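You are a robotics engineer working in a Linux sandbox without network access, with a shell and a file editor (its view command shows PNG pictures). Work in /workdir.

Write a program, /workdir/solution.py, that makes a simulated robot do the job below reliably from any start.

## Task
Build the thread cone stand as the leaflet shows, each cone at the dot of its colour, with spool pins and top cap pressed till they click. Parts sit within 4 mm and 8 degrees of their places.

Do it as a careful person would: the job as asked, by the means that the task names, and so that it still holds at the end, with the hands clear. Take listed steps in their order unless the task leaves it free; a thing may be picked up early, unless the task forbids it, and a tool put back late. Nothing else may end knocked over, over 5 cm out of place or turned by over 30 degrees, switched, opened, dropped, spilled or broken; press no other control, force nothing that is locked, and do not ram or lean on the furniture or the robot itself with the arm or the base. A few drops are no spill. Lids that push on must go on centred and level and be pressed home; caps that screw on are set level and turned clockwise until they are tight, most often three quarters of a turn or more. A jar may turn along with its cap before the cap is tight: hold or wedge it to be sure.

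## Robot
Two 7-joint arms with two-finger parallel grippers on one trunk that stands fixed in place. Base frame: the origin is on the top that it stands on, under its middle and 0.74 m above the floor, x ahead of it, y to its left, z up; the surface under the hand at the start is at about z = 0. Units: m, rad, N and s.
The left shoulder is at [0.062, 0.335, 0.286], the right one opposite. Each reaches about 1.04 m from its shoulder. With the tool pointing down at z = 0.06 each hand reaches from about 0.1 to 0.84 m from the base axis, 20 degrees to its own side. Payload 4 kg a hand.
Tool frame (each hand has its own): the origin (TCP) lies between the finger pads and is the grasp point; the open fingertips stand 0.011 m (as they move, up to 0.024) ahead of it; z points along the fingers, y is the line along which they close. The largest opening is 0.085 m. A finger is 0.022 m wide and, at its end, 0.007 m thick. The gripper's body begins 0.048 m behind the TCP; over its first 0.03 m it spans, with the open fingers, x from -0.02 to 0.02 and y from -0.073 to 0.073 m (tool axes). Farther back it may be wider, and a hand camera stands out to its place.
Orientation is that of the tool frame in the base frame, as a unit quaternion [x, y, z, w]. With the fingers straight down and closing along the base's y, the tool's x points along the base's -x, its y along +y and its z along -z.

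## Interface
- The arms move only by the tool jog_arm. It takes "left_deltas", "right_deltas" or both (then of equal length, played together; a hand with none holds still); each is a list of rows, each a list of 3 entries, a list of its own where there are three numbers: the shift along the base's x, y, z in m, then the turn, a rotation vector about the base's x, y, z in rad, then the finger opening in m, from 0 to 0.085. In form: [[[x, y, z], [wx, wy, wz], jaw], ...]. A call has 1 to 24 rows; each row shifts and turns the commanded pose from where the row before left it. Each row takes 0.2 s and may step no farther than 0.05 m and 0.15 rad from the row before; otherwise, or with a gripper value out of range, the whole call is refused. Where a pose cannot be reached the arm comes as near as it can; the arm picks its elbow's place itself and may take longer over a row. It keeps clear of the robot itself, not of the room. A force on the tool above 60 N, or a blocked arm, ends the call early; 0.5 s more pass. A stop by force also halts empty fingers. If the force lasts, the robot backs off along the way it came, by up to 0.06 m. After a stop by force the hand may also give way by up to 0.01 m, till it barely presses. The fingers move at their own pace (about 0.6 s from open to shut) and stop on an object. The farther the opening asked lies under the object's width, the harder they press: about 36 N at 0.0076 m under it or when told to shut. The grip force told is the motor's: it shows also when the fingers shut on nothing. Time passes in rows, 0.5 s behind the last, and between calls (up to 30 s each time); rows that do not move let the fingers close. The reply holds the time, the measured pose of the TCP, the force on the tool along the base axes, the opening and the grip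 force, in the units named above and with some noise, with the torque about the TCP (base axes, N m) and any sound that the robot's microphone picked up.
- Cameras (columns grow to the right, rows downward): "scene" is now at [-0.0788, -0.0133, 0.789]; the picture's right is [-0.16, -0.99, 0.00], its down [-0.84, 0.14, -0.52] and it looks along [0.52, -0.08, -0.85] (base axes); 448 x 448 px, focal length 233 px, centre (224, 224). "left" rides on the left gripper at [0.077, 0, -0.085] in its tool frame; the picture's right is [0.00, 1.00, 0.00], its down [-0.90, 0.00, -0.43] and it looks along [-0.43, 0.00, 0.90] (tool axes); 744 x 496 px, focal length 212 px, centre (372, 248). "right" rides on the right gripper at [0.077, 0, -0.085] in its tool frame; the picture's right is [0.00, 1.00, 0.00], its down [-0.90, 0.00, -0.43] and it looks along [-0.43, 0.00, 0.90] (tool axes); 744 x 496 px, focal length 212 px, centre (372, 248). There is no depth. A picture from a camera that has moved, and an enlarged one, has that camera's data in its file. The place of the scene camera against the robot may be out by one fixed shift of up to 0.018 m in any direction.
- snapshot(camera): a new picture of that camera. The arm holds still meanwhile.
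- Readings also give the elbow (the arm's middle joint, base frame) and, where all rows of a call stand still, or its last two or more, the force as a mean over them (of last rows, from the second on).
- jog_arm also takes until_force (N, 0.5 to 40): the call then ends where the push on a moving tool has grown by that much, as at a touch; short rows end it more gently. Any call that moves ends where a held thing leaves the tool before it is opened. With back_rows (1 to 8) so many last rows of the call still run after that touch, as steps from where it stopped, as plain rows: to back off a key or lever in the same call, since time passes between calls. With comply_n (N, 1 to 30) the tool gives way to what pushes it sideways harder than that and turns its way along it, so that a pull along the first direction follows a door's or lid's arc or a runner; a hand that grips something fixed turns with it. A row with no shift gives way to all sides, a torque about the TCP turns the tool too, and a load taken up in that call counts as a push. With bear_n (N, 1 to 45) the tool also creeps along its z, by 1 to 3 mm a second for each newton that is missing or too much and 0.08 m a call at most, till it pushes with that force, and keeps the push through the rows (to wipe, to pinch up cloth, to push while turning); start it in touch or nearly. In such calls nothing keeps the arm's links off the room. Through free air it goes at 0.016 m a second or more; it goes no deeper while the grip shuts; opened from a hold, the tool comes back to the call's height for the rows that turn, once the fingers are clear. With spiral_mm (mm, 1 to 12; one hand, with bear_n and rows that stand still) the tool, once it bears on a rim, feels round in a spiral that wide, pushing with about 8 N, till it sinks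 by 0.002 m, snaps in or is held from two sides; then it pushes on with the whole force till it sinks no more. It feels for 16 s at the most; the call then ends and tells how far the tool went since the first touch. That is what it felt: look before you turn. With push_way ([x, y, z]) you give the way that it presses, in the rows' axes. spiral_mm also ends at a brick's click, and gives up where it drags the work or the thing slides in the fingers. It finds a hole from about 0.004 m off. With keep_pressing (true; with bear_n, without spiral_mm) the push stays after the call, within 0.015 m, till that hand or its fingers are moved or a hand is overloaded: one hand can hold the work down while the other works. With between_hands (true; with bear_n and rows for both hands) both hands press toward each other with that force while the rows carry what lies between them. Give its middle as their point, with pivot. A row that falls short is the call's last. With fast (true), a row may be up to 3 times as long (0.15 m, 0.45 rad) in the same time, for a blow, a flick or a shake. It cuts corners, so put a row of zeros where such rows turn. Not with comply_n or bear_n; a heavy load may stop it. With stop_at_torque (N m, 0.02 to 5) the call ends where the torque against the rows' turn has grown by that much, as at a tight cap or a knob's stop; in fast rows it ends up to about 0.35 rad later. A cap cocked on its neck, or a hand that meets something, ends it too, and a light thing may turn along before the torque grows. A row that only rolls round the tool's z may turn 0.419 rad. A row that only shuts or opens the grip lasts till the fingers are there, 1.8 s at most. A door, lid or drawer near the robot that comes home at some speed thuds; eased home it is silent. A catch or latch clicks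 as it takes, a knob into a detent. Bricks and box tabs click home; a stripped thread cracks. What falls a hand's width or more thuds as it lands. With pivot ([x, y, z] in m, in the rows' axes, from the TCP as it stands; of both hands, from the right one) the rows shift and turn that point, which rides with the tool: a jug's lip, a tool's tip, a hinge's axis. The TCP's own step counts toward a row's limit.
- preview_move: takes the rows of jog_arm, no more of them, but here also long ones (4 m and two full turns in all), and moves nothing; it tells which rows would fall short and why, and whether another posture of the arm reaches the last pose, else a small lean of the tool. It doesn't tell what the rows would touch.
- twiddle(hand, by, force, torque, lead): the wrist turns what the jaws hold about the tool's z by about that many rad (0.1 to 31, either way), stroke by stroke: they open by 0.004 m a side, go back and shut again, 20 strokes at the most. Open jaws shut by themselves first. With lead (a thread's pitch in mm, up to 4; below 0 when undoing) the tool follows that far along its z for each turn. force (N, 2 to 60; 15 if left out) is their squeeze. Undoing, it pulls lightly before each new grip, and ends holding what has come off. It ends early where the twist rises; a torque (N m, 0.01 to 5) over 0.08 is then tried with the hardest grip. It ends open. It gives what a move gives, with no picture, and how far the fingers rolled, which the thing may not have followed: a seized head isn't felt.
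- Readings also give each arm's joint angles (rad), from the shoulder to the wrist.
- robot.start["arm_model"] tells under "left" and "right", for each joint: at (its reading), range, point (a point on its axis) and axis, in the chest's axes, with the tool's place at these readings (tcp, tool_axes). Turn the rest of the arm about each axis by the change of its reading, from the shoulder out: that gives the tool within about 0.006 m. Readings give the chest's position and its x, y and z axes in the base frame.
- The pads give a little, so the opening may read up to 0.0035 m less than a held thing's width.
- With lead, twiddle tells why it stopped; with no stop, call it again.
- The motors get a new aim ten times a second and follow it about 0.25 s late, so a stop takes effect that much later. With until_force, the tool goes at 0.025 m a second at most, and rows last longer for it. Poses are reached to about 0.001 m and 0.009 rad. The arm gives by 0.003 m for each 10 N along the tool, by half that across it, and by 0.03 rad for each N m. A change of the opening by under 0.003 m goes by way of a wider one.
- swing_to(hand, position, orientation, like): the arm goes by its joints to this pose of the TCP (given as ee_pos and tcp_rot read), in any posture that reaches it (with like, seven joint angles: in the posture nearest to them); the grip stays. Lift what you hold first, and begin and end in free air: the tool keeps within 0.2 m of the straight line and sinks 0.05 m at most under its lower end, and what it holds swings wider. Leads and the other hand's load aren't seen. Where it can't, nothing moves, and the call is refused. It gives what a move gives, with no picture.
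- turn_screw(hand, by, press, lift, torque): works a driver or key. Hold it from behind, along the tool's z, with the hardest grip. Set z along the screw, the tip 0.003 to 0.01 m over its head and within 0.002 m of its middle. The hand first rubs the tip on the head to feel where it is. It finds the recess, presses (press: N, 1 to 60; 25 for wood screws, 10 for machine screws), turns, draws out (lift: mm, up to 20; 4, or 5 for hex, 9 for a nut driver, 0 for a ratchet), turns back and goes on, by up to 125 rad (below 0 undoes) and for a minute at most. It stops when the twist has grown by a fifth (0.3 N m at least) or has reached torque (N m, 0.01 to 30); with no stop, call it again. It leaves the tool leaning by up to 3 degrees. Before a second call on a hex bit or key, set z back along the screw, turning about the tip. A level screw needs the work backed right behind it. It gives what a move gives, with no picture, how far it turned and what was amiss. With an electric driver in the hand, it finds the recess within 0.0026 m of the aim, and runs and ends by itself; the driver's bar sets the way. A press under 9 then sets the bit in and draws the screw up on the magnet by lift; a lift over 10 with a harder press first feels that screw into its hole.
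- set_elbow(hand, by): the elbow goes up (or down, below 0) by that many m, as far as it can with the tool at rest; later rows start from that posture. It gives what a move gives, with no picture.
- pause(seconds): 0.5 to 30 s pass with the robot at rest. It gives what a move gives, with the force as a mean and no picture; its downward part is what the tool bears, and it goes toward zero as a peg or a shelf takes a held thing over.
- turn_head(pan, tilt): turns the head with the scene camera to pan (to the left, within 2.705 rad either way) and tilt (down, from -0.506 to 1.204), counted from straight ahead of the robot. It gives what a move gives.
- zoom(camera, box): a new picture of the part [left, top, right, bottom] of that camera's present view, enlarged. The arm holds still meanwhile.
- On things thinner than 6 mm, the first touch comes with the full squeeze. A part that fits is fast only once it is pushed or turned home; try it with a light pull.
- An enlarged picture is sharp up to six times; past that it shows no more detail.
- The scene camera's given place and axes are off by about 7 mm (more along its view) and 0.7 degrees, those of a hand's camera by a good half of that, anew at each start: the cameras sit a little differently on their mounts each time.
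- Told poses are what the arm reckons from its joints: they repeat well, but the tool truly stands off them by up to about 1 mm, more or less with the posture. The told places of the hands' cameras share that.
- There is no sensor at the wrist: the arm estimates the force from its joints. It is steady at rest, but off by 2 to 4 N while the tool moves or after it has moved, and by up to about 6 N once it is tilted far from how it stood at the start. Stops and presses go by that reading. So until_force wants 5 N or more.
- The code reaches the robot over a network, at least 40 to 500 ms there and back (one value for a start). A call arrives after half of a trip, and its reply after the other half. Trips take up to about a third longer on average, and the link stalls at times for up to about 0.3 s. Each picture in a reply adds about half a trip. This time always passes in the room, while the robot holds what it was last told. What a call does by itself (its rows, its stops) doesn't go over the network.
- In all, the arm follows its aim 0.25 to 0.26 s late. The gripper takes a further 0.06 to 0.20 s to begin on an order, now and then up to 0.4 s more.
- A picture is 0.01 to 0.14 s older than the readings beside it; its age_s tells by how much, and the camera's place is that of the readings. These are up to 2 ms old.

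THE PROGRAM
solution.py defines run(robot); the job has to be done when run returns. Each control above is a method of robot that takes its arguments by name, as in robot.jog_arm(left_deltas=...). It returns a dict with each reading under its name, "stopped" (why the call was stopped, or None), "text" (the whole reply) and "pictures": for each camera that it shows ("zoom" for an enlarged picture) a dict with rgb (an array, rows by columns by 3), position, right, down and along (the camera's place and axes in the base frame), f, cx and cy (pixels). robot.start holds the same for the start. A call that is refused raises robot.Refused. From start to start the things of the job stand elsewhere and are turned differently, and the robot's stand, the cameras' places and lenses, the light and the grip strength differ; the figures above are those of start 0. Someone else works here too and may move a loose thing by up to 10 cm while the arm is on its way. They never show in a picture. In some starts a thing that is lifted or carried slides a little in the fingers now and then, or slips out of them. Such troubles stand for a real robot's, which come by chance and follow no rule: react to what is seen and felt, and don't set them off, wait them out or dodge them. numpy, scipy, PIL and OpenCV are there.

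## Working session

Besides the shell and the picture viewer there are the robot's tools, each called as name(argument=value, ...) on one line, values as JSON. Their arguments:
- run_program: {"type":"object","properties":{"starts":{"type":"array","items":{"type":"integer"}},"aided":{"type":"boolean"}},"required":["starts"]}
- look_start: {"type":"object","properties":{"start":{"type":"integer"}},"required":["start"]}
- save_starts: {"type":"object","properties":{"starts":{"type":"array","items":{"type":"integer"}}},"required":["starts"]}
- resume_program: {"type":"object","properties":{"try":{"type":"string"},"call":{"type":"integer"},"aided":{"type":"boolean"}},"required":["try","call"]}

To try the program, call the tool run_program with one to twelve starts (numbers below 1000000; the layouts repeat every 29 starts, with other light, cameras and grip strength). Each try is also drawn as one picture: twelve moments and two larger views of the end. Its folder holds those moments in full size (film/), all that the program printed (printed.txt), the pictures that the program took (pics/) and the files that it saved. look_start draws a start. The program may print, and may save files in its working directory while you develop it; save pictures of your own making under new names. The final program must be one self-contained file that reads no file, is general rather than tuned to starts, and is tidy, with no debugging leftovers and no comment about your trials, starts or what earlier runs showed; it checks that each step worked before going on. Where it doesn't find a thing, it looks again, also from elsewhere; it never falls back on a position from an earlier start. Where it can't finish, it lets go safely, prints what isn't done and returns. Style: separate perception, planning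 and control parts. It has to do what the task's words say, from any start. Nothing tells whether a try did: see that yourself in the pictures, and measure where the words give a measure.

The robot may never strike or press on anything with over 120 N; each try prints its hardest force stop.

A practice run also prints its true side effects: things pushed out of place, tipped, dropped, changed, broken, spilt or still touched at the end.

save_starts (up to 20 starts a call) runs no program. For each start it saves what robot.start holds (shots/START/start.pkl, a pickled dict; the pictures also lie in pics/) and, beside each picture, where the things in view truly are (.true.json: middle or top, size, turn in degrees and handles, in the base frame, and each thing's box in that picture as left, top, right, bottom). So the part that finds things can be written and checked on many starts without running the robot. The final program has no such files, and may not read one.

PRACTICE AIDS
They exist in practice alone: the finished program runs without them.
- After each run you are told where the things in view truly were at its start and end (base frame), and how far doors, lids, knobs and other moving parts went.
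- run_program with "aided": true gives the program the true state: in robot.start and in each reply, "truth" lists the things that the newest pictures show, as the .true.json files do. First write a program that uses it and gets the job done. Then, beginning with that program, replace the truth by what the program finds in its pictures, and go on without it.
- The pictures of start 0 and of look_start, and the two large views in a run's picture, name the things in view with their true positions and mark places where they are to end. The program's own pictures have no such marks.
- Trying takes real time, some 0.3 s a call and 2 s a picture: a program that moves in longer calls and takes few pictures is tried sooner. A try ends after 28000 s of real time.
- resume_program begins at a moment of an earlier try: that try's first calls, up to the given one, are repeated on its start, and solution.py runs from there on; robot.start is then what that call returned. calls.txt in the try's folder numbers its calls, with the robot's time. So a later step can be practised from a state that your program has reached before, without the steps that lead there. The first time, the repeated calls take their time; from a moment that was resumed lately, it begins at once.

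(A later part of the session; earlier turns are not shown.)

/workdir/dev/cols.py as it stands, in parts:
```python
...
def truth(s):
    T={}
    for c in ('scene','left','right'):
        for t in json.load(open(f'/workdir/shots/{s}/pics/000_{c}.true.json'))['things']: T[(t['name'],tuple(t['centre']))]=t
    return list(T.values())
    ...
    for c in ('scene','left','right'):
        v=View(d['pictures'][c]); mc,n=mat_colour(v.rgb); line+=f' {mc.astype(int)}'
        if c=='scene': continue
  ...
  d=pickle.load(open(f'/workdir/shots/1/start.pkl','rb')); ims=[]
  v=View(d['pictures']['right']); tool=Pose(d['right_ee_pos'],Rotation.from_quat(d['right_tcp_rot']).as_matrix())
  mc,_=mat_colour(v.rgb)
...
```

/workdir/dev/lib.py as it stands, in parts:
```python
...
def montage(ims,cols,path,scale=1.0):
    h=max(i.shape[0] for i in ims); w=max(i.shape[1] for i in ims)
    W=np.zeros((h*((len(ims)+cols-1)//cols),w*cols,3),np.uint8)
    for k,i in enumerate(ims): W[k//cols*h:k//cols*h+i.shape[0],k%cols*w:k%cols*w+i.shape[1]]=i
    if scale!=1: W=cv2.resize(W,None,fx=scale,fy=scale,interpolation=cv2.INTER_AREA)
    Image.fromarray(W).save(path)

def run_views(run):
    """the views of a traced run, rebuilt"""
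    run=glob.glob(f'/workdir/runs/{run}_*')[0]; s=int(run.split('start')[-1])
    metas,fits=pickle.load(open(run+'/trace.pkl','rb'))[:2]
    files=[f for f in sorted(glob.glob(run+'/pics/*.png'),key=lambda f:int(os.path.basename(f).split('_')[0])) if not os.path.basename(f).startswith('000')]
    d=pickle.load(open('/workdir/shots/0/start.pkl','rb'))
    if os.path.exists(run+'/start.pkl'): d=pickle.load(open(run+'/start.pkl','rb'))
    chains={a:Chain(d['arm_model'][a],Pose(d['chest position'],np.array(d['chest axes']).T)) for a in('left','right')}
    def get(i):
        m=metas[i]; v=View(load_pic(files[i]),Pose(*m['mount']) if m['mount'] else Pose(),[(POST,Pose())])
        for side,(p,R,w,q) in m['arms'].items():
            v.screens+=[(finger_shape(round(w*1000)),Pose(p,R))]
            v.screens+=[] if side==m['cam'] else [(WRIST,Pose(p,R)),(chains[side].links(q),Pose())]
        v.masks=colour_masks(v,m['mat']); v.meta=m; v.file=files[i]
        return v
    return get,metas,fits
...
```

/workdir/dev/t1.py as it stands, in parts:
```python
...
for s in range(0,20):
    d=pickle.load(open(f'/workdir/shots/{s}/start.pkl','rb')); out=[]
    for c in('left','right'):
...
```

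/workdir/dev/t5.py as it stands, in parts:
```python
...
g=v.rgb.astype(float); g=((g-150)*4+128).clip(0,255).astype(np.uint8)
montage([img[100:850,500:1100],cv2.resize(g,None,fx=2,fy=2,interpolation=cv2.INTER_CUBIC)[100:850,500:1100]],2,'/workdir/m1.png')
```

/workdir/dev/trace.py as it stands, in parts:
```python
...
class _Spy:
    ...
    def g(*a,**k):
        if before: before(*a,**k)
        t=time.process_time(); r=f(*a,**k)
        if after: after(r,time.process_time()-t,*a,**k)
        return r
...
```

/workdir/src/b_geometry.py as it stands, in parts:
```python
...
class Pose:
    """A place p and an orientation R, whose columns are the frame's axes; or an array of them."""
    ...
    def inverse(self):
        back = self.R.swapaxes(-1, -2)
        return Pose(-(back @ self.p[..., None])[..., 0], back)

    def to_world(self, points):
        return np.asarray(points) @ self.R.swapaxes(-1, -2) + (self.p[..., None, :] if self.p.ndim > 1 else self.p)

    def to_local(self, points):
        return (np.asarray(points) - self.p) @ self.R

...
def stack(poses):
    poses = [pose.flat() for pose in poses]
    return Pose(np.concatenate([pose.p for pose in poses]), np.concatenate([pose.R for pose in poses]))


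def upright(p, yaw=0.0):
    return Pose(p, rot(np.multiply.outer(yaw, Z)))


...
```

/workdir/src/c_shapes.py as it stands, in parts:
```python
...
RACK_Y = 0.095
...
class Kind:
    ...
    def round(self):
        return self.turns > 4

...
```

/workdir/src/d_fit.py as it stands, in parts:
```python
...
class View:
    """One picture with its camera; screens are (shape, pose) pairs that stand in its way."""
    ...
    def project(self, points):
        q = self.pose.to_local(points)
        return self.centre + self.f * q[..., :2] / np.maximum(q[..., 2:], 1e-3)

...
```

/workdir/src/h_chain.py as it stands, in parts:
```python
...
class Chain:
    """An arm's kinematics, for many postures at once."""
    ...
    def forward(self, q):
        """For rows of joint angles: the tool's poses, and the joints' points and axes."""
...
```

run_program(starts=[2,12,7], aided=true)

```text
start 2: the program crashed; ended at 120 s after 72 calls; force stops 0; side effects: none; picture: runs/014_start2/film.png
truly, at the start (base frame, m): cone holder middle [0.342, 0.202, 0.023], turned 145.0 degrees; yellow thread cone middle [0.498, -0.293, 0.062], turned -91.0 degrees; cone holder middle [0.41, 0.09, 0.023], turned -3.0 degrees; red thread cone middle [0.4, -0.426, 0.056], turned 29.0 degrees; cone holder middle [0.083, -0.22, 0.017], turned -134.0 degrees; green thread cone middle [0.398, 0.293, 0.062], turned 31.0 degrees; cone holder middle [0.237, -0.393, 0.017], turned -70.0 degrees; blue thread cone middle [0.431, 0.177, 0.062], turned -76.0 degrees; lower mast middle [0.451, 0.005, 0.059], turned -90.0 degrees; mast joiner middle [0.168, -0.087, 0.03], turned 79.0 degrees; upper mast middle [0.451, -0.045, 0.058], turned -90.0 degrees; thread guide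 bar middle [0.185, 0.082, 0.011], turned -56.0 degrees; spool pin middle [0.451, 0.105, 0.051], turned -90.0 degrees; spool pin middle [0.451, 0.055, 0.051], turned -90.0 degrees; spool pin middle [0.451, -0.095, 0.051], turned -90.0 degrees; spool pin middle [0.451, -0.145, 0.051], turned -90.0 degrees
truly, at the end (base frame, m): cone holder middle [0.342, 0.202, 0.023], turned 145.0 degrees; yellow thread cone middle [0.498, -0.293, 0.062], turned -91.0 degrees; cone holder middle [0.41, 0.09, 0.023], turned -3.0 degrees; red thread cone middle [0.4, -0.426, 0.056], turned 29.0 degrees; cone holder middle [0.083, -0.22, 0.017], turned -134.0 degrees; green thread cone middle [0.398, 0.293, 0.062], turned 31.0 degrees; cone holder middle [0.237, -0.393, 0.017], turned -70.0 degrees; blue thread cone middle [0.431, 0.177, 0.062], turned -76.0 degrees; lower mast middle [0.386, 0.007, 0.012], turned 5.0 degrees; mast joiner middle [0.168, -0.087, 0.03], turned 79.0 degrees; upper mast middle [0.451, -0.045, 0.058], turned -90.0 degrees; thread guide bar middle [0.185, 0.082, 0.011], turned -56.0 degrees; spool pin middle [0.25, -0.11, 0.044], turned -98.0 degrees; spool pin middle [0.329, 0.06, 0.062], turned -89.0 degrees; spool pin middle [0.451, -0.095, 0.051], turned -90.0 degrees; spool pin middle [0.451, -0.145, 0.051], turned -90.0 degrees
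]
[87s c46 p19]     jog_arm {} ['heard: thud']
[89s c48 p20] dropped spool pin [ 0.25   -0.1101  0.006 ] []
[89s c48 p20]   choose spool pin(0.448,0.055,0.051 T0 r1.00) insp right cost 0.0 pitch 0 tooltilt 0 held [-0.  -0.  75.2]  cpu 0.4
[92s c51 p21]    fit refit spool pin v20 d [2.7 0.3 0. ] rot [-0.   0.1  0. ] sup 0.70 shown 0.75
[99s c55 p21]   take True width 0.0088 q [ 1.1  0.8  0.7  1.4 -0.5  1.1  1. ]
[103s c58 p21]     jog_arm {} ['heard: thud']
[105s c60 p22] dropped spool pin [0.3296 0.0601 0.006 ] []
[105s c60 p22]   choose lower mast(0.449,0.005,0.059 T0 r1.00) insp right cost 0.0 pitch 0 tooltilt 0 held [ -0.   -0.  105.2]  cpu 0.3
[107s c63 p23]    fit refit lower mast v22 d [ 2.   0.6 -0.4] rot [0.  0.1 0.1] sup 0.83 shown 0.80
[114s c67 p23]   take True width 0.012 q [ 1.1  0.7  0.6  1.5 -0.5  1.1  1.2]
[118s c70 p23]     jog_arm {} ['heard: thud']
[120s c72 p24] dropped lower mast [0.4046 0.0803 0.006 ] [('lower mast', array([0.386, 0.007, 0.012]), 90)]
[120s c72 p24] end, cpu 21
Traceback (most recent call last):
  File "solution.py", line 1871, in run
    try: _run(_Spy(robot))
         ~~~~^^^^^^^^^^^^^
  File "solution.py", line 1785, in run
    builder.build()
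    ~~~~~~~~~~~~~^^
  File "solution.py", line 1883, in _build
    arm=self.fetch(step)
  File "solution.py", line 1626, in fetch
    thing, ways, stage = self.choose(step)
                         ~~~~~~~~~~~^^^^^^
  File "solution.py", line 1822, in g
    t=time.process_time(); r=f(*a,**k)
                             ~^^^^^^^^
  File "solution.py", line 1599, in choose
    seat = self.bench.seat(step)
  File "solution.py", line 893, in seat
    return Pose(self.seated[step.on].pose.p, seat.R).at_height(seat.p[2]) if step.on else seat
                ~~~~~~~~~~~^^^^^^^^^
KeyError: Step(kind=Kind(name='mast joiner', shape=<<run_path>.Shape object at 0x7f0515805850>, material='black', width=0.02, grip=0.034, zone=(0.012, 0.048), turns=4, two_ended=True, slope=0.0, slim=False), x=0, z=0.101, entry=0.022, on=Step(kind=Kind(name='lower mast', shape=<<run_path>.Shape object at 0x7f0516403ac0>, material='steel', width=0.012, grip=0.093, zone=(0.06, 0.105), turns=4, two_ended=True, slope=0.0, slim=True), x=0, z=0.018, entry=0.026, on=None, clicks=False), clicks=False)

start 12: the program crashed; ended at 128 s after 65 calls; force stops 0; side effects: none; picture: runs/014_start12/film.png
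truly, at the start (base frame, m): cone holder middle [0.22, -0.107, 0.021], turned 132.0 degrees; yellow thread cone middle [0.756, 0.158, 0.062], turned 71.0 degrees; cone holder middle [0.553, -0.18, 0.023], turned 148.0 degrees; red thread cone middle [0.868, 0.046, 0.062], turned 0.0 degrees; cone holder middle [0.95, 0.111, 0.017], turned -55.0 degrees; green thread cone middle [0.246, 0.07, 0.062], turned 112.0 degrees; cone holder middle [0.707, -0.322, 0.017], turned -156.0 degrees; blue thread cone middle [0.373, 0.133, 0.062], turned -67.0 degrees; lower mast middle [0.545, 0.101, 0.059], turned 0.0 degrees; mast joiner middle [0.48, -0.216, 0.024], turned 1.0 degrees; upper mast middle [0.595, 0.101, 0.058], turned 0.0 degrees; thread guide bar middle [0.508, -0.104, 0.011], turned -176.0 degrees; spool pin middle [0.445, 0.101, 0.051], turned 0.0 degrees; spool pin middle [0.495, 0.101, 0.051], turned 0.0 degrees; spool pin middle [0.645, 0.101, 0.051], turned 0.0 degrees; spool pin middle [0.695, 0.101, 0.051], turned 0.0 degrees
truly, at the end (base frame, m): cone holder middle [0.22, -0.107, 0.021], turned 132.0 degrees; yellow thread cone middle [0.756, 0.158, 0.062], turned 71.0 degrees; cone holder middle [0.553, -0.18, 0.023], turned 148.0 degrees; red thread cone middle [0.868, 0.046, 0.062], turned 0.0 degrees; cone holder middle [0.95, 0.111, 0.017], turned -55.0 degrees; green thread cone middle [0.246, 0.07, 0.062], turned 112.0 degrees; cone holder middle [0.707, -0.322, 0.017], turned -156.0 degrees; blue thread cone middle [0.373, 0.133, 0.062], turned -67.0 degrees; lower mast middle [0.469, 0.057, 0.059], turned -1.0 degrees; mast joiner middle [0.48, -0.216, 0.024], turned 1.0 degrees; upper mast middle [0.595, 0.101, 0.058], turned 0.0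 degrees; thread guide bar middle [0.508, -0.104, 0.011], turned -176.0 degrees; spool pin middle [0.625, -0.126, 0.011], turned -52.0 degrees; spool pin middle [0.52, 0.013, 0.028], turned -10.0 degrees; spool pin middle [0.645, 0.101, 0.051], turned 0.0 degrees; spool pin middle [0.695, 0.101, 0.051], turned 0.0 degrees
 1']
[113s c56 p21]    fit refit lower mast v20 d [-0.3  1.2 -0.4] rot [ 0.  -0.  -1.1] sup 0.81 shown 0.79
[115s c57 p21]     jog_arm {} ['hardest press of base, trunk or arm so far: 44 N', 'stops so far: 1']
[118s c58 p21]     jog_arm {'until_force': 7} ['hardest press of base, trunk or arm so far: 44 N', 'stops so far: 1']
[120s c59 p21]     jog_arm {} ['hardest press of base, trunk or arm so far: 44 N', 'stops so far: 1']
[121s c60 p21]     jog_arm {} ['hardest press of base, trunk or arm so far: 44 N', 'stops so far: 1']
[121s c60 p21]   take True width 0.012 q [ 0.6  1.  -0.3  0.8  0.2  1.3  0.7]
[124s c62 p21]     jog_arm {} ['hardest press of base, trunk or arm so far: 44 N', 'stops so far: 1']
[126s c63 p21]     jog_arm {} ['heard: thud', 'hardest press of base, trunk or arm so far: 44 N', 'stops so far: 1']
[128s c65 p22] dropped lower mast [0.4693 0.0561 0.006 ] [('spool pin', array([ 0.625, -0.126,  0.011]), 90), ('spool pin', array([0.52 , 0.013, 0.028]), 90)]
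[128s c65 p22] end, cpu 37
Traceback (most recent call last):
  File "solution.py", line 1871, in run
    try: _run(_Spy(robot))
         ~~~~^^^^^^^^^^^^^
  File "solution.py", line 1785, in run
    builder.build()
    ~~~~~~~~~~~~~^^
  File "solution.py", line 1883, in _build
    arm=self.fetch(step)
  File "solution.py", line 1626, in fetch
    thing, ways, stage = self.choose(step)
                         ~~~~~~~~~~~^^^^^^
  File "solution.py", line 1822, in g
    t=time.process_time(); r=f(*a,**k)
                             ~^^^^^^^^
  File "solution.py", line 1599, in choose
    seat = self.bench.seat(step)
  File "solution.py", line 893, in seat
    return Pose(self.seated[step.on].pose.p, seat.R).at_height(seat.p[2]) if step.on else seat
                ~~~~~~~~~~~^^^^^^^^^
KeyError: Step(kind=Kind(name='mast joiner', shape=<<run_path>.Shape object at 0x7f62ba619850>, material='black', width=0.02, grip=0.034, zone=(0.012, 0.048), turns=4, two_ended=True, slope=0.0, slim=False), x=0, z=0.101, entry=0.022, on=Step(kind=Kind(name='lower mast', shape=<<run_path>.Shape object at 0x7f62bad6bac0>, material='steel', width=0.012, grip=0.093, zone=(0.06, 0.105), turns=4, two_ended=True, slope=0.0, slim=True), x=0, z=0.018, entry=0.026, on=None, clicks=False), clicks=False)

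start 7: the program crashed; ended at 125 s after 64 calls; force stops 0; side effects: none; picture: runs/014_start7/film.png
truly, at the start (base frame, m): cone holder middle [0.328, 0.359, 0.023], turned -83.0 degrees; yellow thread cone middle [0.431, -0.291, 0.062], turned 151.0 degrees; cone holder middle [0.258, 0.376, 0.022], turned 6.0 degrees; red thread cone middle [0.341, -0.369, 0.056], turned 84.0 degrees; cone holder middle [0.171, -0.009, 0.023], turned 141.0 degrees; green thread cone middle [0.411, 0.325, 0.062], turned -90.0 degrees; cone holder middle [0.112, -0.172, 0.017], turned 11.0 degrees; blue thread cone middle [0.484, 0.237, 0.062], turned -176.0 degrees; lower mast middle [0.451, 0.055, 0.059], turned -90.0 degrees; mast joiner middle [0.115, 0.231, 0.024], turned 149.0 degrees; upper mast middle [0.451, 0.005, 0.058], turned -90.0 degrees; thread guide bar middle [0.24, 0.03, 0.011], turned -92.0 degrees; spool pin middle [0.451, 0.155, 0.051], turned -90.0 degrees; spool pin middle [0.451, 0.105, 0.051], turned -90.0 degrees; spool pin middle [0.451, -0.045, 0.051], turned -90.0 degrees; spool pin middle [0.451, -0.095, 0.051], turned -90.0 degrees
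truly, at the end (base frame, m): cone holder middle [0.328, 0.359, 0.023], turned -83.0 degrees; yellow thread cone middle [0.431, -0.291, 0.062], turned 151.0 degrees; cone holder middle [0.258, 0.376, 0.022], turned 6.0 degrees; red thread cone middle [0.341, -0.369, 0.056], turned 84.0 degrees; cone holder middle [0.171, -0.009, 0.023], turned 141.0 degrees; green thread cone middle [0.411, 0.325, 0.062], turned -90.0 degrees; cone holder middle [0.112, -0.172, 0.017], turned 11.0 degrees; blue thread cone middle [0.484, 0.237, 0.062], turned -176.0 degrees; lower mast middle [0.406, 0.131, 0.059], turned -90.0 degrees; mast joiner middle [0.115, 0.231, 0.024], turned 149.0 degrees; upper mast middle [0.451, 0.005, 0.058], turned -90.0 degrees; thread guide bar middle [0.24, 0.03, 0.011], turned -92.0 degrees; spool pin middle [0.275, -0.09, 0.027], turned 122.0 degrees; spool pin middle [0.413, 0.149, 0.01], turned 28.0 degrees; spool pin middle [0.451, -0.045, 0.051], turned -90.0 degrees; spool pin middle [0.451, -0.095, 0.051], turned -90.0 degrees
,0.050 T0 r1.00) insp left cost 0.0 pitch 0 tooltilt 0 held [-0.  -0.  75.2]  cpu 0.4
[90s c43 p19]    fit refit spool pin v18 d [ 0.3 -0.8 -0. ] rot [ 0. -0. -0.] sup 0.71 shown 0.76
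[98s c47 p19]   take True width 0.0088 q [ 0.5  0.6 -0.1  1.8  0.   0.8  0.8]
[103s c50 p19]     jog_arm {} ['heard: thud']
[105s c52 p20] dropped spool pin [0.3309 0.1097 0.006 ] [('spool pin', array([ 0.275, -0.09 ,  0.027]), 78), ('spool pin', array([0.413, 0.148, 0.011]), 90)]
[105s c52 p20]   choose lower mast(0.450,0.055,0.058 T0 r1.00) insp left cost 0.0 pitch 0 tooltilt 0 held [ -0.   -0.  105.2]  cpu 0.3
[109s c55 p21]    fit refit lower mast v20 d [ 0.4 -0.6 -0.3] rot [-0.  -0.1 -0.1] sup 0.85 shown 0.80
[117s c59 p21]   take True width 0.0119 q [ 0.5  0.6 -0.1  1.6  0.1  0.9  0.9]
[122s c62 p21]     jog_arm {} ['heard: thud']
[124s c64 p22] dropped lower mast [0.4059 0.1298 0.006 ] [('spool pin', array([ 0.275, -0.09 ,  0.027]), 78), ('spool pin', array([0.413, 0.149, 0.01 ]), 90)]
[124s c64 p22] end, cpu 20
Traceback (most recent call last):
  File "solution.py", line 1871, in run
    try: _run(_Spy(robot))
         ~~~~^^^^^^^^^^^^^
  File "solution.py", line 1785, in run
    builder.build()
    ~~~~~~~~~~~~~^^
  File "solution.py", line 1883, in _build
    arm=self.fetch(step)
  File "solution.py", line 1626, in fetch
    thing, ways, stage = self.choose(step)
                         ~~~~~~~~~~~^^^^^^
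  File "solution.py", line 1822, in g
    t=time.process_time(); r=f(*a,**k)
                             ~^^^^^^^^
  File "solution.py", line 1599, in choose
    seat = self.bench.seat(step)
  File "solution.py", line 893, in seat
    return Pose(self.seated[step.on].pose.p, seat.R).at_height(seat.p[2]) if step.on else seat
                ~~~~~~~~~~~^^^^^^^^^
KeyError: Step(kind=Kind(name='mast joiner', shape=<<run_path>.Shape object at 0x7f04ca805850>, material='black', width=0.02, grip=0.034, zone=(0.012, 0.048), turns=4, two_ended=True, slope=0.0, slim=False), x=0, z=0.101, entry=0.022, on=Step(kind=Kind(name='lower mast', shape=<<run_path>.Shape object at 0x7f04cb403ac0>, material='steel', width=0.012, grip=0.093, zone=(0.06, 0.105), turns=4, two_ended=True, slope=0.0, slim=True), x=0, z=0.018, entry=0.026, on=None, clicks=False), clicks=False)
```

```bash
cd /workdir; ls -la --time-style=full-iso runs/01[4-6]*/printed.txt
```

```text
-rw-r--r-- 1 agent agent 7885 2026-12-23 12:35:42.556820670 +0000 runs/014_start12/printed.txt
-rw-r--r-- 1 agent agent 4208 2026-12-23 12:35:16.679821636 +0000 runs/014_start2/printed.txt
-rw-r--r-- 1 agent agent 4324 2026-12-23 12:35:23.119821943 +0000 runs/014_start7/printed.txt
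```

```bash
cd /workdir; cut -c1-230 runs/014_start12/printed.txt | grep -v "^ *File\|^    " | head -42; ls runs/014_start12/film; cat runs/014_start12/calls.txt | tr '\n' ';'
```

```text
[7s c2 p0]     swing_to {'hand': 'left', 'position': [0.3, 0.6, 0.38], 'like': [-0.8493829704702215, 0.11229083827954463, 0.0, 1.5041298176106912, -5.07593938707789e-05, 1.5250726573097626, -0.0010595276493456929], 'orientation': 
[8s c3 p0]     jog_arm {} ['hardest press of base, trunk or arm so far: 44 N', 'stops so far: 1']
[16s c4 p0]     swing_to {'hand': 'right', 'position': [0.3, -0.6, 0.38], 'like': [-0.8472970459239694, 0.11161688349242146, 0.0, 1.5048822241157234, -0.00010493426097326639, 1.5251616550051283, -0.0024466120362318655], 'orientati
[18s c15 p10]    fit find_board board v0 d [2.3 2.2 5.3] rot [ 0.4 -1.7  0.2] sup 0.71 shown 1.00
[18s c15 p10]    fit find_stand board v0 d [ 3.6  0.  -1.7] rot [-0.2 -0.3  0.2] sup 0.60 shown 0.48
[18s c15 p10]   look right [ 0.562 -0.017  0.024]
[27s c17 p10]     jog_arm {} ['hardest press of base, trunk or arm so far: 44 N', 'stops so far: 1']
[27s c19 p12]   look right [ 0.562 -0.017  0.024]
[32s c21 p12]     jog_arm {} ['hardest press of base, trunk or arm so far: 44 N', 'stops so far: 1']
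[33s c22 p12]     jog_arm {} ['hardest press of base, trunk or arm so far: 44 N', 'stops so far: 1']
[33s c24 p14]   look right [ 0.562 -0.017  0.024]
[37s c26 p14]     jog_arm {} ['hardest press of base, trunk or arm so far: 44 N', 'stops so far: 1']
[37s c28 p16] calibrated right 3 [ 3.6 -1.7 11.5] [-0.0029  0.0033  0.0001] plate [ 0.569  -0.0194  0.006 ] -0.0046
[37s c28 p16]    fit survey board v11 d [-4.6 -2.1  0. ] rot [0.  0.  0.4] sup 0.54 shown 0.70
[37s c28 p16] survey cpu 34.4 board [0.5704 0.0046 0.    ] 0.01 scene [  2.1 -36.   -1.3] ['yellow cone', 'red cone', 'green cone', 'blue cone']
[37s c28 p16] things: guide bar(0.506,-0.104,0.011 T0 r0.76) blue cone(0.372,0.137,0.062 T0 r0.75) green cone(0.252,0.069,0.062 T4 r0.72) red cone(0.870,0.046,0.060 T2 r0.79) yellow cone(0.757,0.158,0.062 T0 r0.74) mast joiner(0.4
[37s c28 p16]   choose spool pin(0.444,0.098,0.050 T0 r1.00) insp right cost 0.0 pitch 0 tooltilt 0 held [-0.  -0.  75.2]  cpu 0.5
[71s c29 p16]     set_elbow {'hand': 'right', 'by': 0.15} ['right hand out of reach, approached as far as the arm can: row 1', 'hardest press of base, trunk or arm so far: 44 N', 'stops so far: 1']
[75s c31 p16]     jog_arm {} ['hardest press of base, trunk or arm so far: 44 N', 'stops so far: 1']
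[75s c32 p17]    fit refit spool pin v16 d [-0.5  2.1 -0. ] rot [-0.  0.  0.] sup 0.81 shown 0.75
[76s c33 p17]     jog_arm {} ['hardest press of base, trunk or arm so far: 44 N', 'stops so far: 1']
[79s c34 p17]     jog_arm {'until_force': 7} ['hardest press of base, trunk or arm so far: 44 N', 'stops so far: 1']
[81s c35 p17]     jog_arm {} ['hardest press of base, trunk or arm so far: 44 N', 'stops so far: 1']
[82s c36 p17]     jog_arm {} ['hardest press of base, trunk or arm so far: 44 N', 'stops so far: 1']
[82s c36 p17]   take True width 0.0088 q [ 0.7  0.8 -0.3  1.3  0.3  1.1  0.5]
[87s c38 p17]     jog_arm {} ['hardest press of base, trunk or arm so far: 44 N', 'stops so far: 1']
[88s c39 p17]     jog_arm {} ['heard: thud', 'hardest press of base, trunk or arm so far: 44 N', 'stops so far: 1']
[90s c41 p18] dropped spool pin [ 0.6586 -0.0998  0.006 ] [('spool pin', array([ 0.625, -0.126,  0.011]), 90)]
[90s c41 p18]   choose spool pin(0.494,0.099,0.050 T0 r1.00) insp right cost 0.1 pitch 0 tooltilt 0 held [-0.  -0.  75.2]  cpu 0.5
[95s c43 p18]     jog_arm {} ['hardest press of base, trunk or arm so far: 44 N', 'stops so far: 1']
[95s c44 p19]    fit refit spool pin v18 d [0.1 1.7 0.1] rot [ 0. -0. -0.] sup 0.75 shown 0.75
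[96s c45 p19]     jog_arm {} ['hardest press of base, trunk or arm so far: 44 N', 'stops so far: 1']
[99s c46 p19]     jog_arm {'until_force': 7} ['hardest press of base, trunk or arm so far: 44 N', 'stops so far: 1']
[101s c47 p19]     jog_arm {} ['hardest press of base, trunk or arm so far: 44 N', 'stops so far: 1']
[102s c48 p19]     jog_arm {} ['hardest press of base, trunk or arm so far: 44 N', 'stops so far: 1']
[102s c48 p19]   take True width 0.0088 q [ 0.5  1.  -0.6  1.1  0.5  1.2  1.8]
[106s c50 p19]     jog_arm {} ['hardest press of base, trunk or arm so far: 44 N', 'stops so far: 1']
[107s c51 p19]     jog_arm {} ['heard: thud', 'hardest press of base, trunk or arm so far: 44 N', 'stops so far: 1']
[110s c53 p20] dropped spool pin [ 0.489 -0.019  0.006] [('spool pin', array([ 0.625, -0.126,  0.011]), 90), ('spool pin', array([0.52 , 0.013, 0.028]), 90)]
[110s c53 p20]   choose lower mast(0.544,0.099,0.058 T0 r1.00) insp right cost 0.2 pitch 0 tooltilt 0 held [ -0.   -0.  110.2]  cpu 0.3
[113s c55 p20]     jog_arm {} ['hardest press of base, trunk or arm so far: 44 N', 'stops so far: 1']
[113s c56 p21]    fit refit lower mast v20 d [-0.3  1.2 -0.4] rot [ 0.  -0.  -1.1] sup 0.81 shown 0.79
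00_0s.png
01_16s.png
02_18s.png
03_32s.png
04_37s.png
05_76s.png
06_82s.png
07_95s.png
08_101s.png
09_113s.png
10_119s.png
11_128s.png
1 1.7 s jog_arm;2 6.9 s swing_to;3 8.0 s jog_arm;4 16.3 s swing_to;5 17.6 s turn_head;6 18.0 s snapshot;7 18.4 s zoom;8 18.7 s zoom;9 19.1 s zoom;10 19.5 s zoom;11 19.9 s zoom;12 20.2 s zoom;13 20.6 s zoom;14 21.0 s zoom;15 21.4 s zoom;16 22.2 s preview_move;17 26.9 s jog_arm;18 27.1 s zoom;19 27.6 s snapshot;20 28.1 s preview_move;21 32.0 s jog_arm;22 33.2 s jog_arm;23 33.5 s zoom;24 33.8 s snapshot;25 34.4 s preview_move;26 37.0 s jog_arm;27 37.2 s zoom;28 37.6 s snapshot;29 70.7 s set_elbow;30 71.0 s preview_move;31 74.6 s jog_arm;32 74.9 s zoom;33 76.3 s jog_arm;34 79.2 s jog_arm;35 80.9 s jog_arm;36 82.4 s jog_arm;37 82.7 s preview_move;38 86.6 s jog_arm;39 88.2 s jog_arm;40 90.4 s pause;41 90.7 s snapshot;42 91.6 s preview_move;43 94.9 s jog_arm;44 95.1 s zoom;45 96.4 s jog_arm;46 99.3 s jog_arm;47 100.9 s jog_arm;48 102.4 s jog_arm;49 102.7 s preview_move;50 105.7 s jog_arm;51 107.2 s jog_arm;52 109.5 s pause;53 109.8 s snapshot;54 110.4 s preview_move;55 113.4 s jog_arm;56 113.6 s zoom;57 115.0 s jog_arm;58 117.9 s jog_arm;59 119.5 s jog_arm;60 121.0 s jog_arm;61 121.3 s preview_move;62 124.0 s jog_arm;63 125.6 s jog_arm;64 127.9 s pause;65 128.2 s snapshot;
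```

View /workdir/runs/014_start12/film.png

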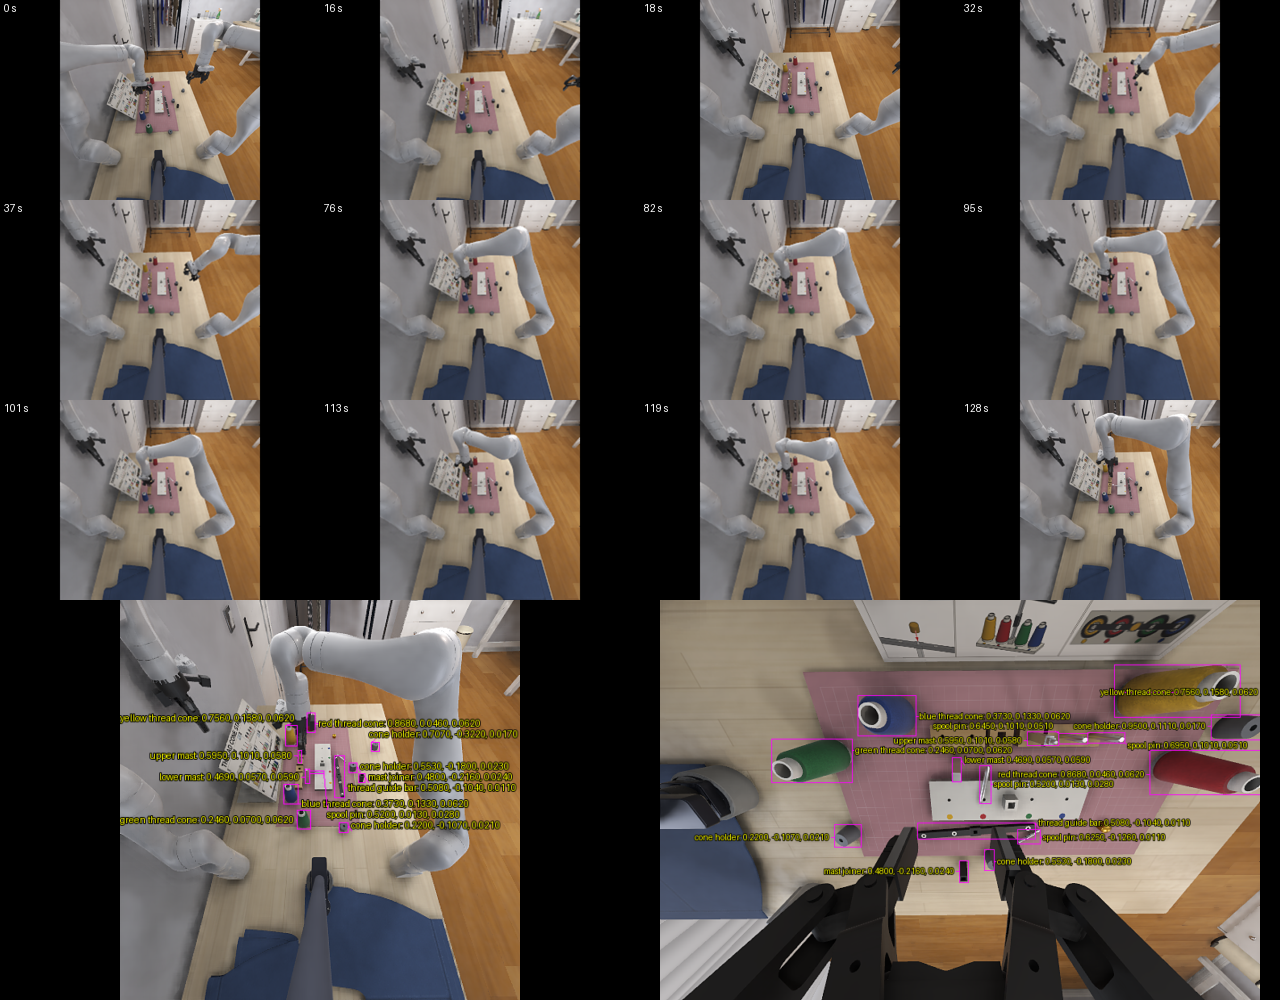

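```bash
cd /workdir/dev; grep -o "swing_to.*" ../runs/014_start12/printed.txt | head -1 | cut -c250-900; python3 - <<'EOF'
from lib import *
ims=[]
for s in range(20):
    im=np.array(Image.open(f'/workdir/shots/{s}/pics/000_scene.png').convert('RGB')); cv2.putText(im,str(s),(5,25),0,0.9,(255,255,0),2); ims.append(im[:380])
    d=pickle.load(open(f'/workdir/shots/{s}/start.pkl','rb')); print(s,d['left_ee_pos'],d['left_elbow'],d['right_ee_pos'],d['right_elbow'],np.round(d['left_joint angles'],1),np.round(d['right_joint angles'],1))
montage(ims,5,'/workdir/m1.png',0.8)
EOF
```

```text
342474, 0.0, 0.0]} ['the left forearm leant on something, up to 53 N', 'hardest press of base, trunk or arm so far: 44 N', 'stops so far: 1', 'stopped (left hand): the arm was blocked (forearm on something outside); the commanded pose is now the measured one']
0 [0.5413, 0.0464, 0.3153] [0.2969, 0.2441, 0.623] [0.5174, -0.3477, 0.2758] [0.241, -0.2089, 0.6459] [ 0.4  0.6 -0.4  1.   0.2  1.6  2.5] [ 0.6  0.5  1.1  1.5 -0.5  1.4 -2.7]
1 [0.4311, 0.3319, 0.2831] [0.196, 0.537, 0.6261] [0.4379, -0.1411, 0.319] [0.2001, -0.3402, 0.683] [-0.9  0.6 -1.6  1.7  0.7  1.5  2.4] [-0.   0.3 -0.7  1.5  0.2  1.4  2.5]
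2 [0.5393, 0.0679, 0.2822] [0.3069, 0.2791, 0.622] [0.4786, -0.3883, 0.3286] [0.219, -0.21, 0.657] [ 0.2  0.7 -0.5  1.1  0.3  1.5  2.4] [ 0.7  0.5  1.3  1.5 -0.5  1.5 -2.5]
3 [0.4426, 0.1247, 0.2733] [0.226, 0.3351, 0.6719] [0.4105, -0.208, 0.3555] [0.1619, -0.3999, 0.6879] [ 0.   0.4 -0.7  1.6  0.3  1.3  2.4] [-0.5  0.3 -1.2  1.5  0.3  1.5  2.5]
4 [0.4091, 0.2096, 0.3555] [0.123, 0.3342, 0.7021] [0.4347, -0.1498, 0.3223] [0.194, -0.3448, 0.6849] [ 0.   0.2 -0.4  1.5  0.1  1.5  2.8] [-0.1  0.3 -0.7  1.5  0.2  1.4  2.5]
5 [0.4369, 0.143, 0.27] [0.2041, 0.3281, 0.6808] [0.4623, -0.286, 0.3506] [0.2081, -0.4721, 0.6533] [ 0.1  0.4 -0.6  1.6  0.2  1.2  2.5] [-0.7  0.5 -1.4  1.4  0.5  1.6  2.5]
6 [0.4193, 0.1894, 0.3245] [0.1948, 0.406, 0.6768] [0.4188, -0.1892, 0.3376] [0.175, -0.3849, 0.6869] [-0.5  0.4 -1.2  1.6  0.4  1.4  2.4] [-0.4  0.3 -1.   1.5  0.3  1.4  2.5]
7 [0.5087, 0.2749, 0.2768] [0.258, 0.4611, 0.633] [0.4955, -0.2244, 0.2927] [0.263, -0.433, 0.6398] [-0.5  0.6 -1.1  1.5  0.6  1.4  2.5] [-0.4  0.6 -1.1  1.5  0.5  1.4  2.4]
8 [0.5425, 0.0395, 0.333] [0.2952, 0.2329, 0.621] [0.4751, -0.472, 0.3203] [0.219, -0.2939, 0.674] [ 0.4  0.7 -0.3  0.9  0.2  1.6  2.5] [ 0.3  0.4  0.9  1.5 -0.3  1.4 -2.5]
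9 [0.4477, 0.104, 0.2641] [0.2309, 0.3101, 0.67] [0.4784, -0.2585, 0.2501] [0.2351, -0.4341, 0.654] [ 0.2  0.4 -0.6  1.5  0.2  1.3  2.4] [-0.5  0.5 -1.   1.6  0.5  1.3  2.5]
10 [0.4782, 0.2583, 0.3283] [0.198, 0.3961, 0.678] [0.442, -0.125, 0.2655] [0.2241, -0.329, 0.674] [-0.4  0.4 -0.8  1.4  0.3  1.4  2.7] [ 0.   0.4 -0.6  1.6  0.3  1.2  2.4]
11 [0.5167, 0.1686, 0.2512] [0.2799, 0.358, 0.6441] [0.4544, -0.2984, 0.2909] [0.2338, -0.522, 0.6171] [-0.1  0.6 -0.7  1.4  0.4  1.3  2.5] [-0.8  0.7 -1.5  1.6  0.7  1.5  2.4]
12 [0.4501, 0.0938, 0.2678] [0.2309, 0.3001, 0.6689] [0.4553, -0.2958, 0.3509] [0.202, -0.481, 0.652] [ 0.2  0.4 -0.5  1.5  0.2  1.3  2.4] [-0.8  0.5 -1.4  1.5  0.5  1.6  2.5]
13 [0.4576, 0.2929, 0.3353] [0.1901, 0.4579, 0.6651] [0.3735, -0.0432, 0.3513] [0.1459, -0.2581, 0.6908] [-0.7  0.5 -1.3  1.5  0.4  1.5  2.6] [ 0.7  0.3  0.   1.4 -0.   1.5  2.4]
14 [0.3614, 0.1035, 0.351] [0.1292, 0.3119, 0.7001] [0.4811, -0.2543, 0.3313] [0.2488, -0.467, 0.6359] [ 0.3  0.2 -0.4  1.5  0.1  1.4  2.4] [-0.6  0.6 -1.4  1.4  0.6  1.6  2.4]
15 [0.4412, 0.129, 0.323] [0.1932, 0.315, 0.685] [0.4087, -0.2107, 0.3435] [0.1741, -0.418, 0.6812] [ 0.2  0.3 -0.5  1.4  0.1  1.4  2.5] [-0.6  0.4 -1.3  1.6  0.3  1.5  2.4]
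16 [0.4333, 0.1548, 0.3101] [0.196, 0.3509, 0.6842] [0.4411, -0.1292, 0.3024] [0.2101, -0.332, 0.679] [-0.1  0.3 -0.7  1.5  0.2  1.4  2.5] [ 0.   0.4 -0.7  1.5  0.2  1.4  2.4]
17 [0.4096, 0.2074, 0.3214] [0.1752, 0.41, 0.6831] [0.439, -0.136, 0.313] [0.204, -0.3359, 0.6809] [-0.5  0.4 -1.2  1.6  0.3  1.4  2.5] [ 0.   0.4 -0.7  1.5  0.2  1.4  2.5]
18 [0.4136, 0.2, 0.3347] [0.2162, 0.443, 0.6598] [0.4081, -0.212, 0.3512] [0.1711, -0.4181, 0.6821] [-0.6  0.5 -1.4  1.6  0.5  1.5  2.3] [-0.6  0.4 -1.3  1.5  0.3  1.5  2.4]
19 [0.4197, 0.1881, 0.2921] [0.163, 0.3447, 0.694] [0.4835, -0.2483, 0.3325] [0.2331, -0.439, 0.6541] [-0.1  0.3 -0.6  1.7  0.1  1.3  2.6] [-0.5  0.5 -1.2  1.4  0.5  1.5  2.5]
```

View /workdir/m1.png

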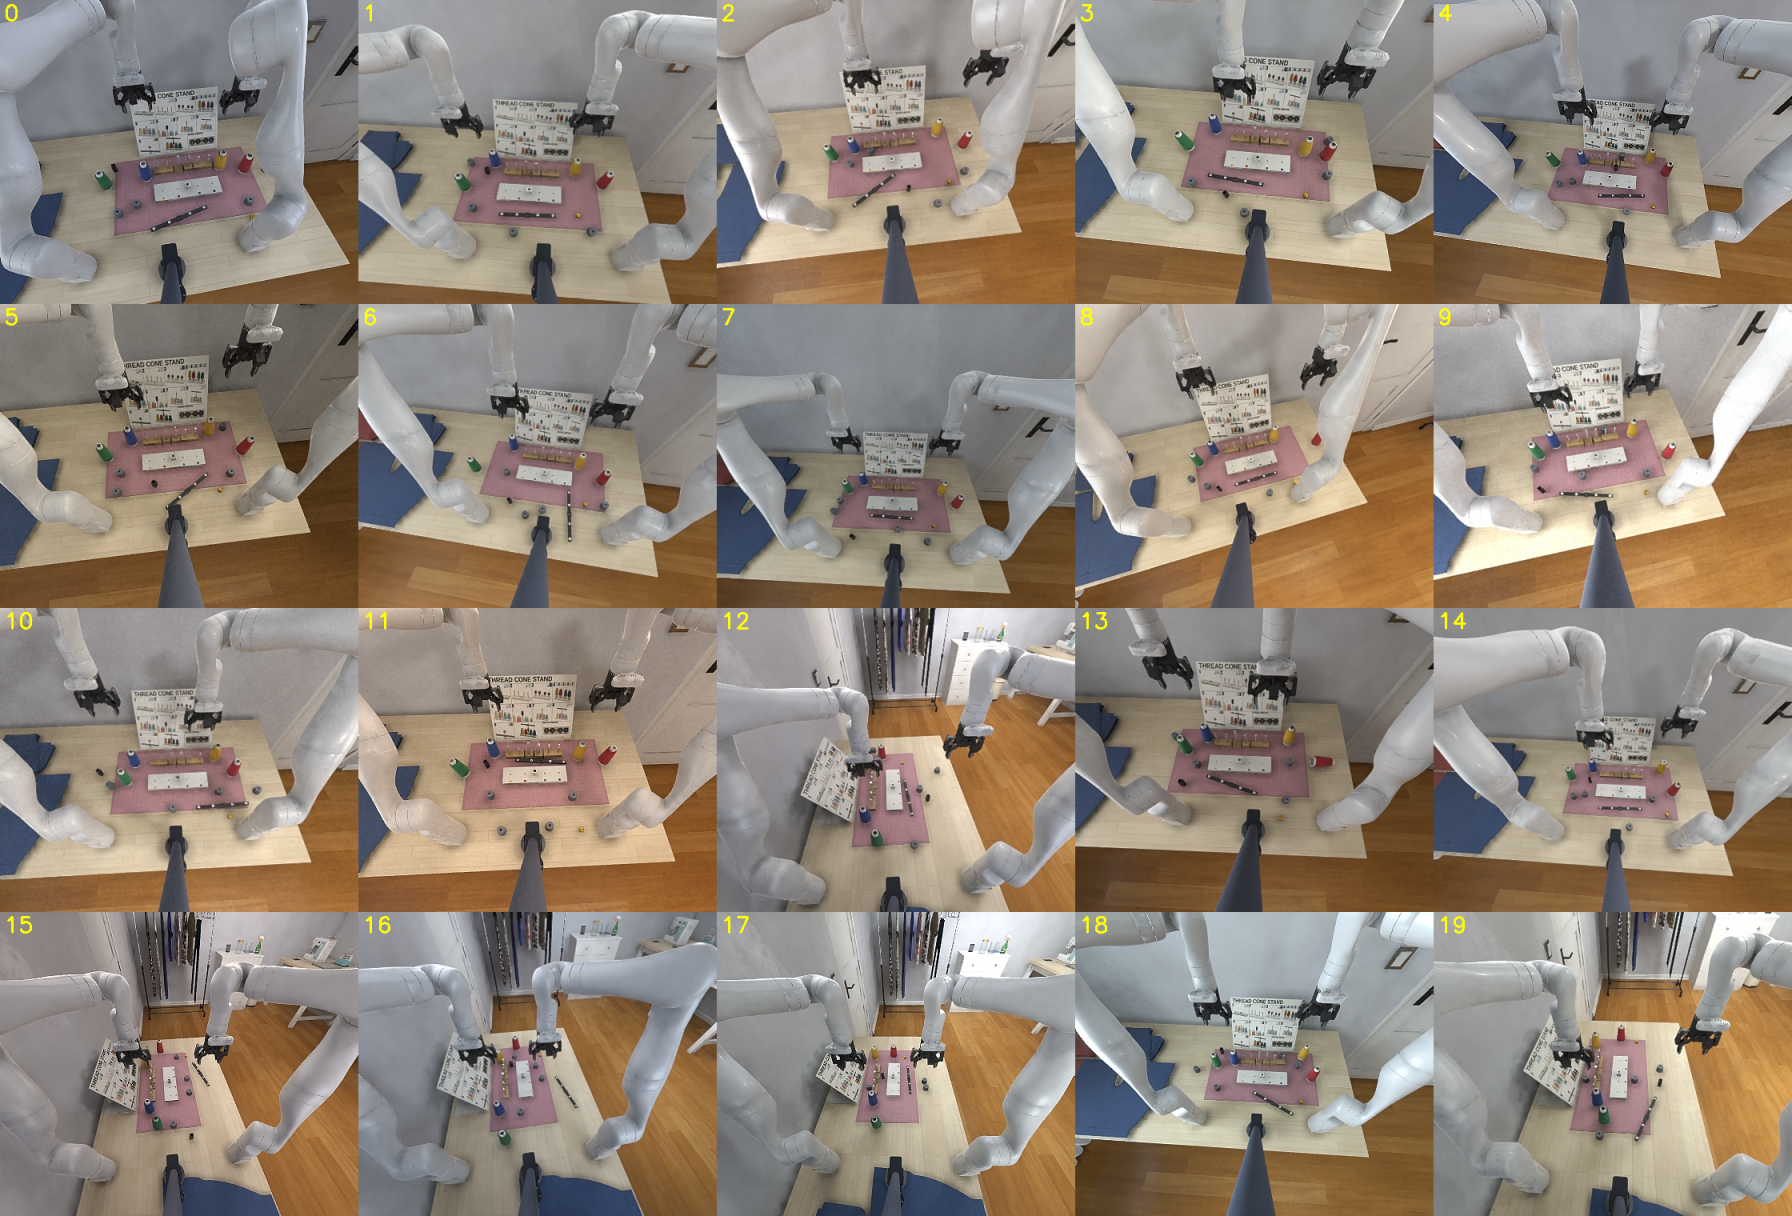

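```bash
cd /workdir/dev; cat > t6.py <<'EOF'
from lib import *
from cols import truth
d=pickle.load(open('/workdir/runs/014_start12/start.pkl','rb'))
ch=Chain(d['arm_model']['left'],Pose(d['chest position'],np.array(d['chest axes']).T))
views,fits=pickle.load(open('/workdir/runs/014_start12/trace.pkl','rb'))
p,R,w,q=views[0]['arms']['left']; print(p,q); print(ch.forward(q[None])[1][0])
ims=[]
for s in range(20):
    d=pickle.load(open(f'/workdir/shots/{s}/start.pkl','rb')); T=truth(s)
    pins=np.unique(np.array([t['centre'] for t in T if t['name']=='spool pin']),axis=0); yaw=np.radians([t['yaw'] for t in T if t['name']=='spool pin'][0])
    B=upright(pins.mean(0)*[1,1,0],yaw)@Pose([0,-RACK_Y,0])
    print(s,len(pins),B.p[:2],np.degrees(yaw),'robot in board',B.inverse().p[:2], 'extent',np.array([B.to_local(np.array(t['centre'])) for t in T])[:,:2].min(0),np.array([B.to_local(np.array(t['centre'])) for t in T])[:,:2].max(0))
    if s in(0,3,7,9,12,16,19,13):
        v=View(d['pictures']['scene']); g=np.stack(np.meshgrid(np.linspace(-1,1,400),np.linspace(0.8,-0.8,320),0),-1)[:,:,0]
        u=v.project(B.to_world(g.reshape(-1,3))).reshape(320,400,2).astype(np.float32)
        im=cv2.remap(v.rgb,u,None,cv2.INTER_LINEAR)
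        for k in range(0,400,40): cv2.line(im,(k,0),(k,320),(0,255,0),1) if k%200==0 else cv2.line(im,(k,155),(k,165),(0,255,0),1)
        for k in range(0,320,20): cv2.line(im,(195,k),(205,k),(0,255,0),1)
        cv2.putText(im,str(s),(5,25),0,0.9,(255,255,0),2); ims.append(im)
montage(ims,4,'/workdir/m1.png')
EOF
python3 t6.py
```

```text
[0.457  0.3911 0.3813] [-0.344  0.232 -0.243  1.361  0.045  1.569  0.958]
[[0.0603 0.3297 0.1574]
 [0.0585 0.3348 0.2857]
 [0.102  0.357  0.4905]
 [0.1481 0.367  0.6956]
 [0.356  0.3827 0.6927]
 [0.4614 0.3938 0.691 ]
 [0.4593 0.3916 0.5235]]
0 4 [ 0.356 -0.12 ] -90.0 robot in board [-0.12  -0.356] extent [-0.379 -0.162] [0.41  0.137]
1 4 [0.356 0.08 ] -90.0 robot in board [ 0.08  -0.356] extent [-0.336 -0.223] [0.369 0.144]
2 4 [ 0.356 -0.02 ] -90.0 robot in board [-0.02  -0.356] extent [-0.313 -0.273] [0.406 0.142]
3 4 [0.356 0.03 ] -90.0 robot in board [ 0.03  -0.356] extent [-0.359 -0.279] [0.346 0.141]
4 4 [0.356 0.08 ] -90.0 robot in board [ 0.08  -0.356] extent [-0.362 -0.205] [0.326 0.155]
5 4 [ 0.356 -0.02 ] -90.0 robot in board [-0.02  -0.356] extent [-0.332 -0.197] [0.359 0.142]
6 4 [0.356 0.03 ] -90.0 robot in board [ 0.03  -0.356] extent [-0.403 -0.267] [0.331 0.145]
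7 4 [0.356 0.03 ] -90.0 robot in board [ 0.03  -0.356] extent [-0.346 -0.244] [0.399 0.128]
8 4 [ 0.356 -0.12 ] -90.0 robot in board [-0.12  -0.356] extent [-0.371 -0.245] [0.447 0.298]
9 4 [ 0.356 -0.02 ] -90.0 robot in board [-0.02  -0.356] extent [-0.322 -0.212] [0.379 0.15 ]
10 4 [ 0.356 -0.02 ] -90.0 robot in board [-0.02  -0.356] extent [-0.417 -0.179] [0.405 0.115]
11 4 [ 0.356 -0.02 ] -90.0 robot in board [-0.02  -0.356] extent [-0.357 -0.294] [0.364 0.11 ]
12 4 [0.57  0.006] 0.0 robot in board [-0.57  -0.006] extent [-0.35  -0.328] [0.38  0.152]
13 4 [0.356 0.08 ] -90.0 robot in board [ 0.08  -0.356] extent [-0.356 -0.209] [0.414 0.124]
14 4 [ 0.356 -0.02 ] -90.0 robot in board [-0.02  -0.356] extent [-0.329 -0.247] [0.322 0.146]
15 4 [0.57  0.006] 0.0 robot in board [-0.57  -0.006] extent [-0.4   -0.268] [0.366 0.137]
16 4 [0.57  0.006] 0.0 robot in board [-0.57  -0.006] extent [-0.396 -0.284] [0.316 0.13 ]
17 4 [0.62  0.056] 0.0 robot in board [-0.62  -0.056] extent [-0.362 -0.255] [0.255 0.14 ]
18 4 [ 0.356 -0.02 ] -90.0 robot in board [-0.02  -0.356] extent [-0.424 -0.19 ] [0.306 0.155]
19 4 [0.62  0.056] 0.0 robot in board [-0.62  -0.056] extent [-0.36  -0.263] [0.328 0.157]
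```

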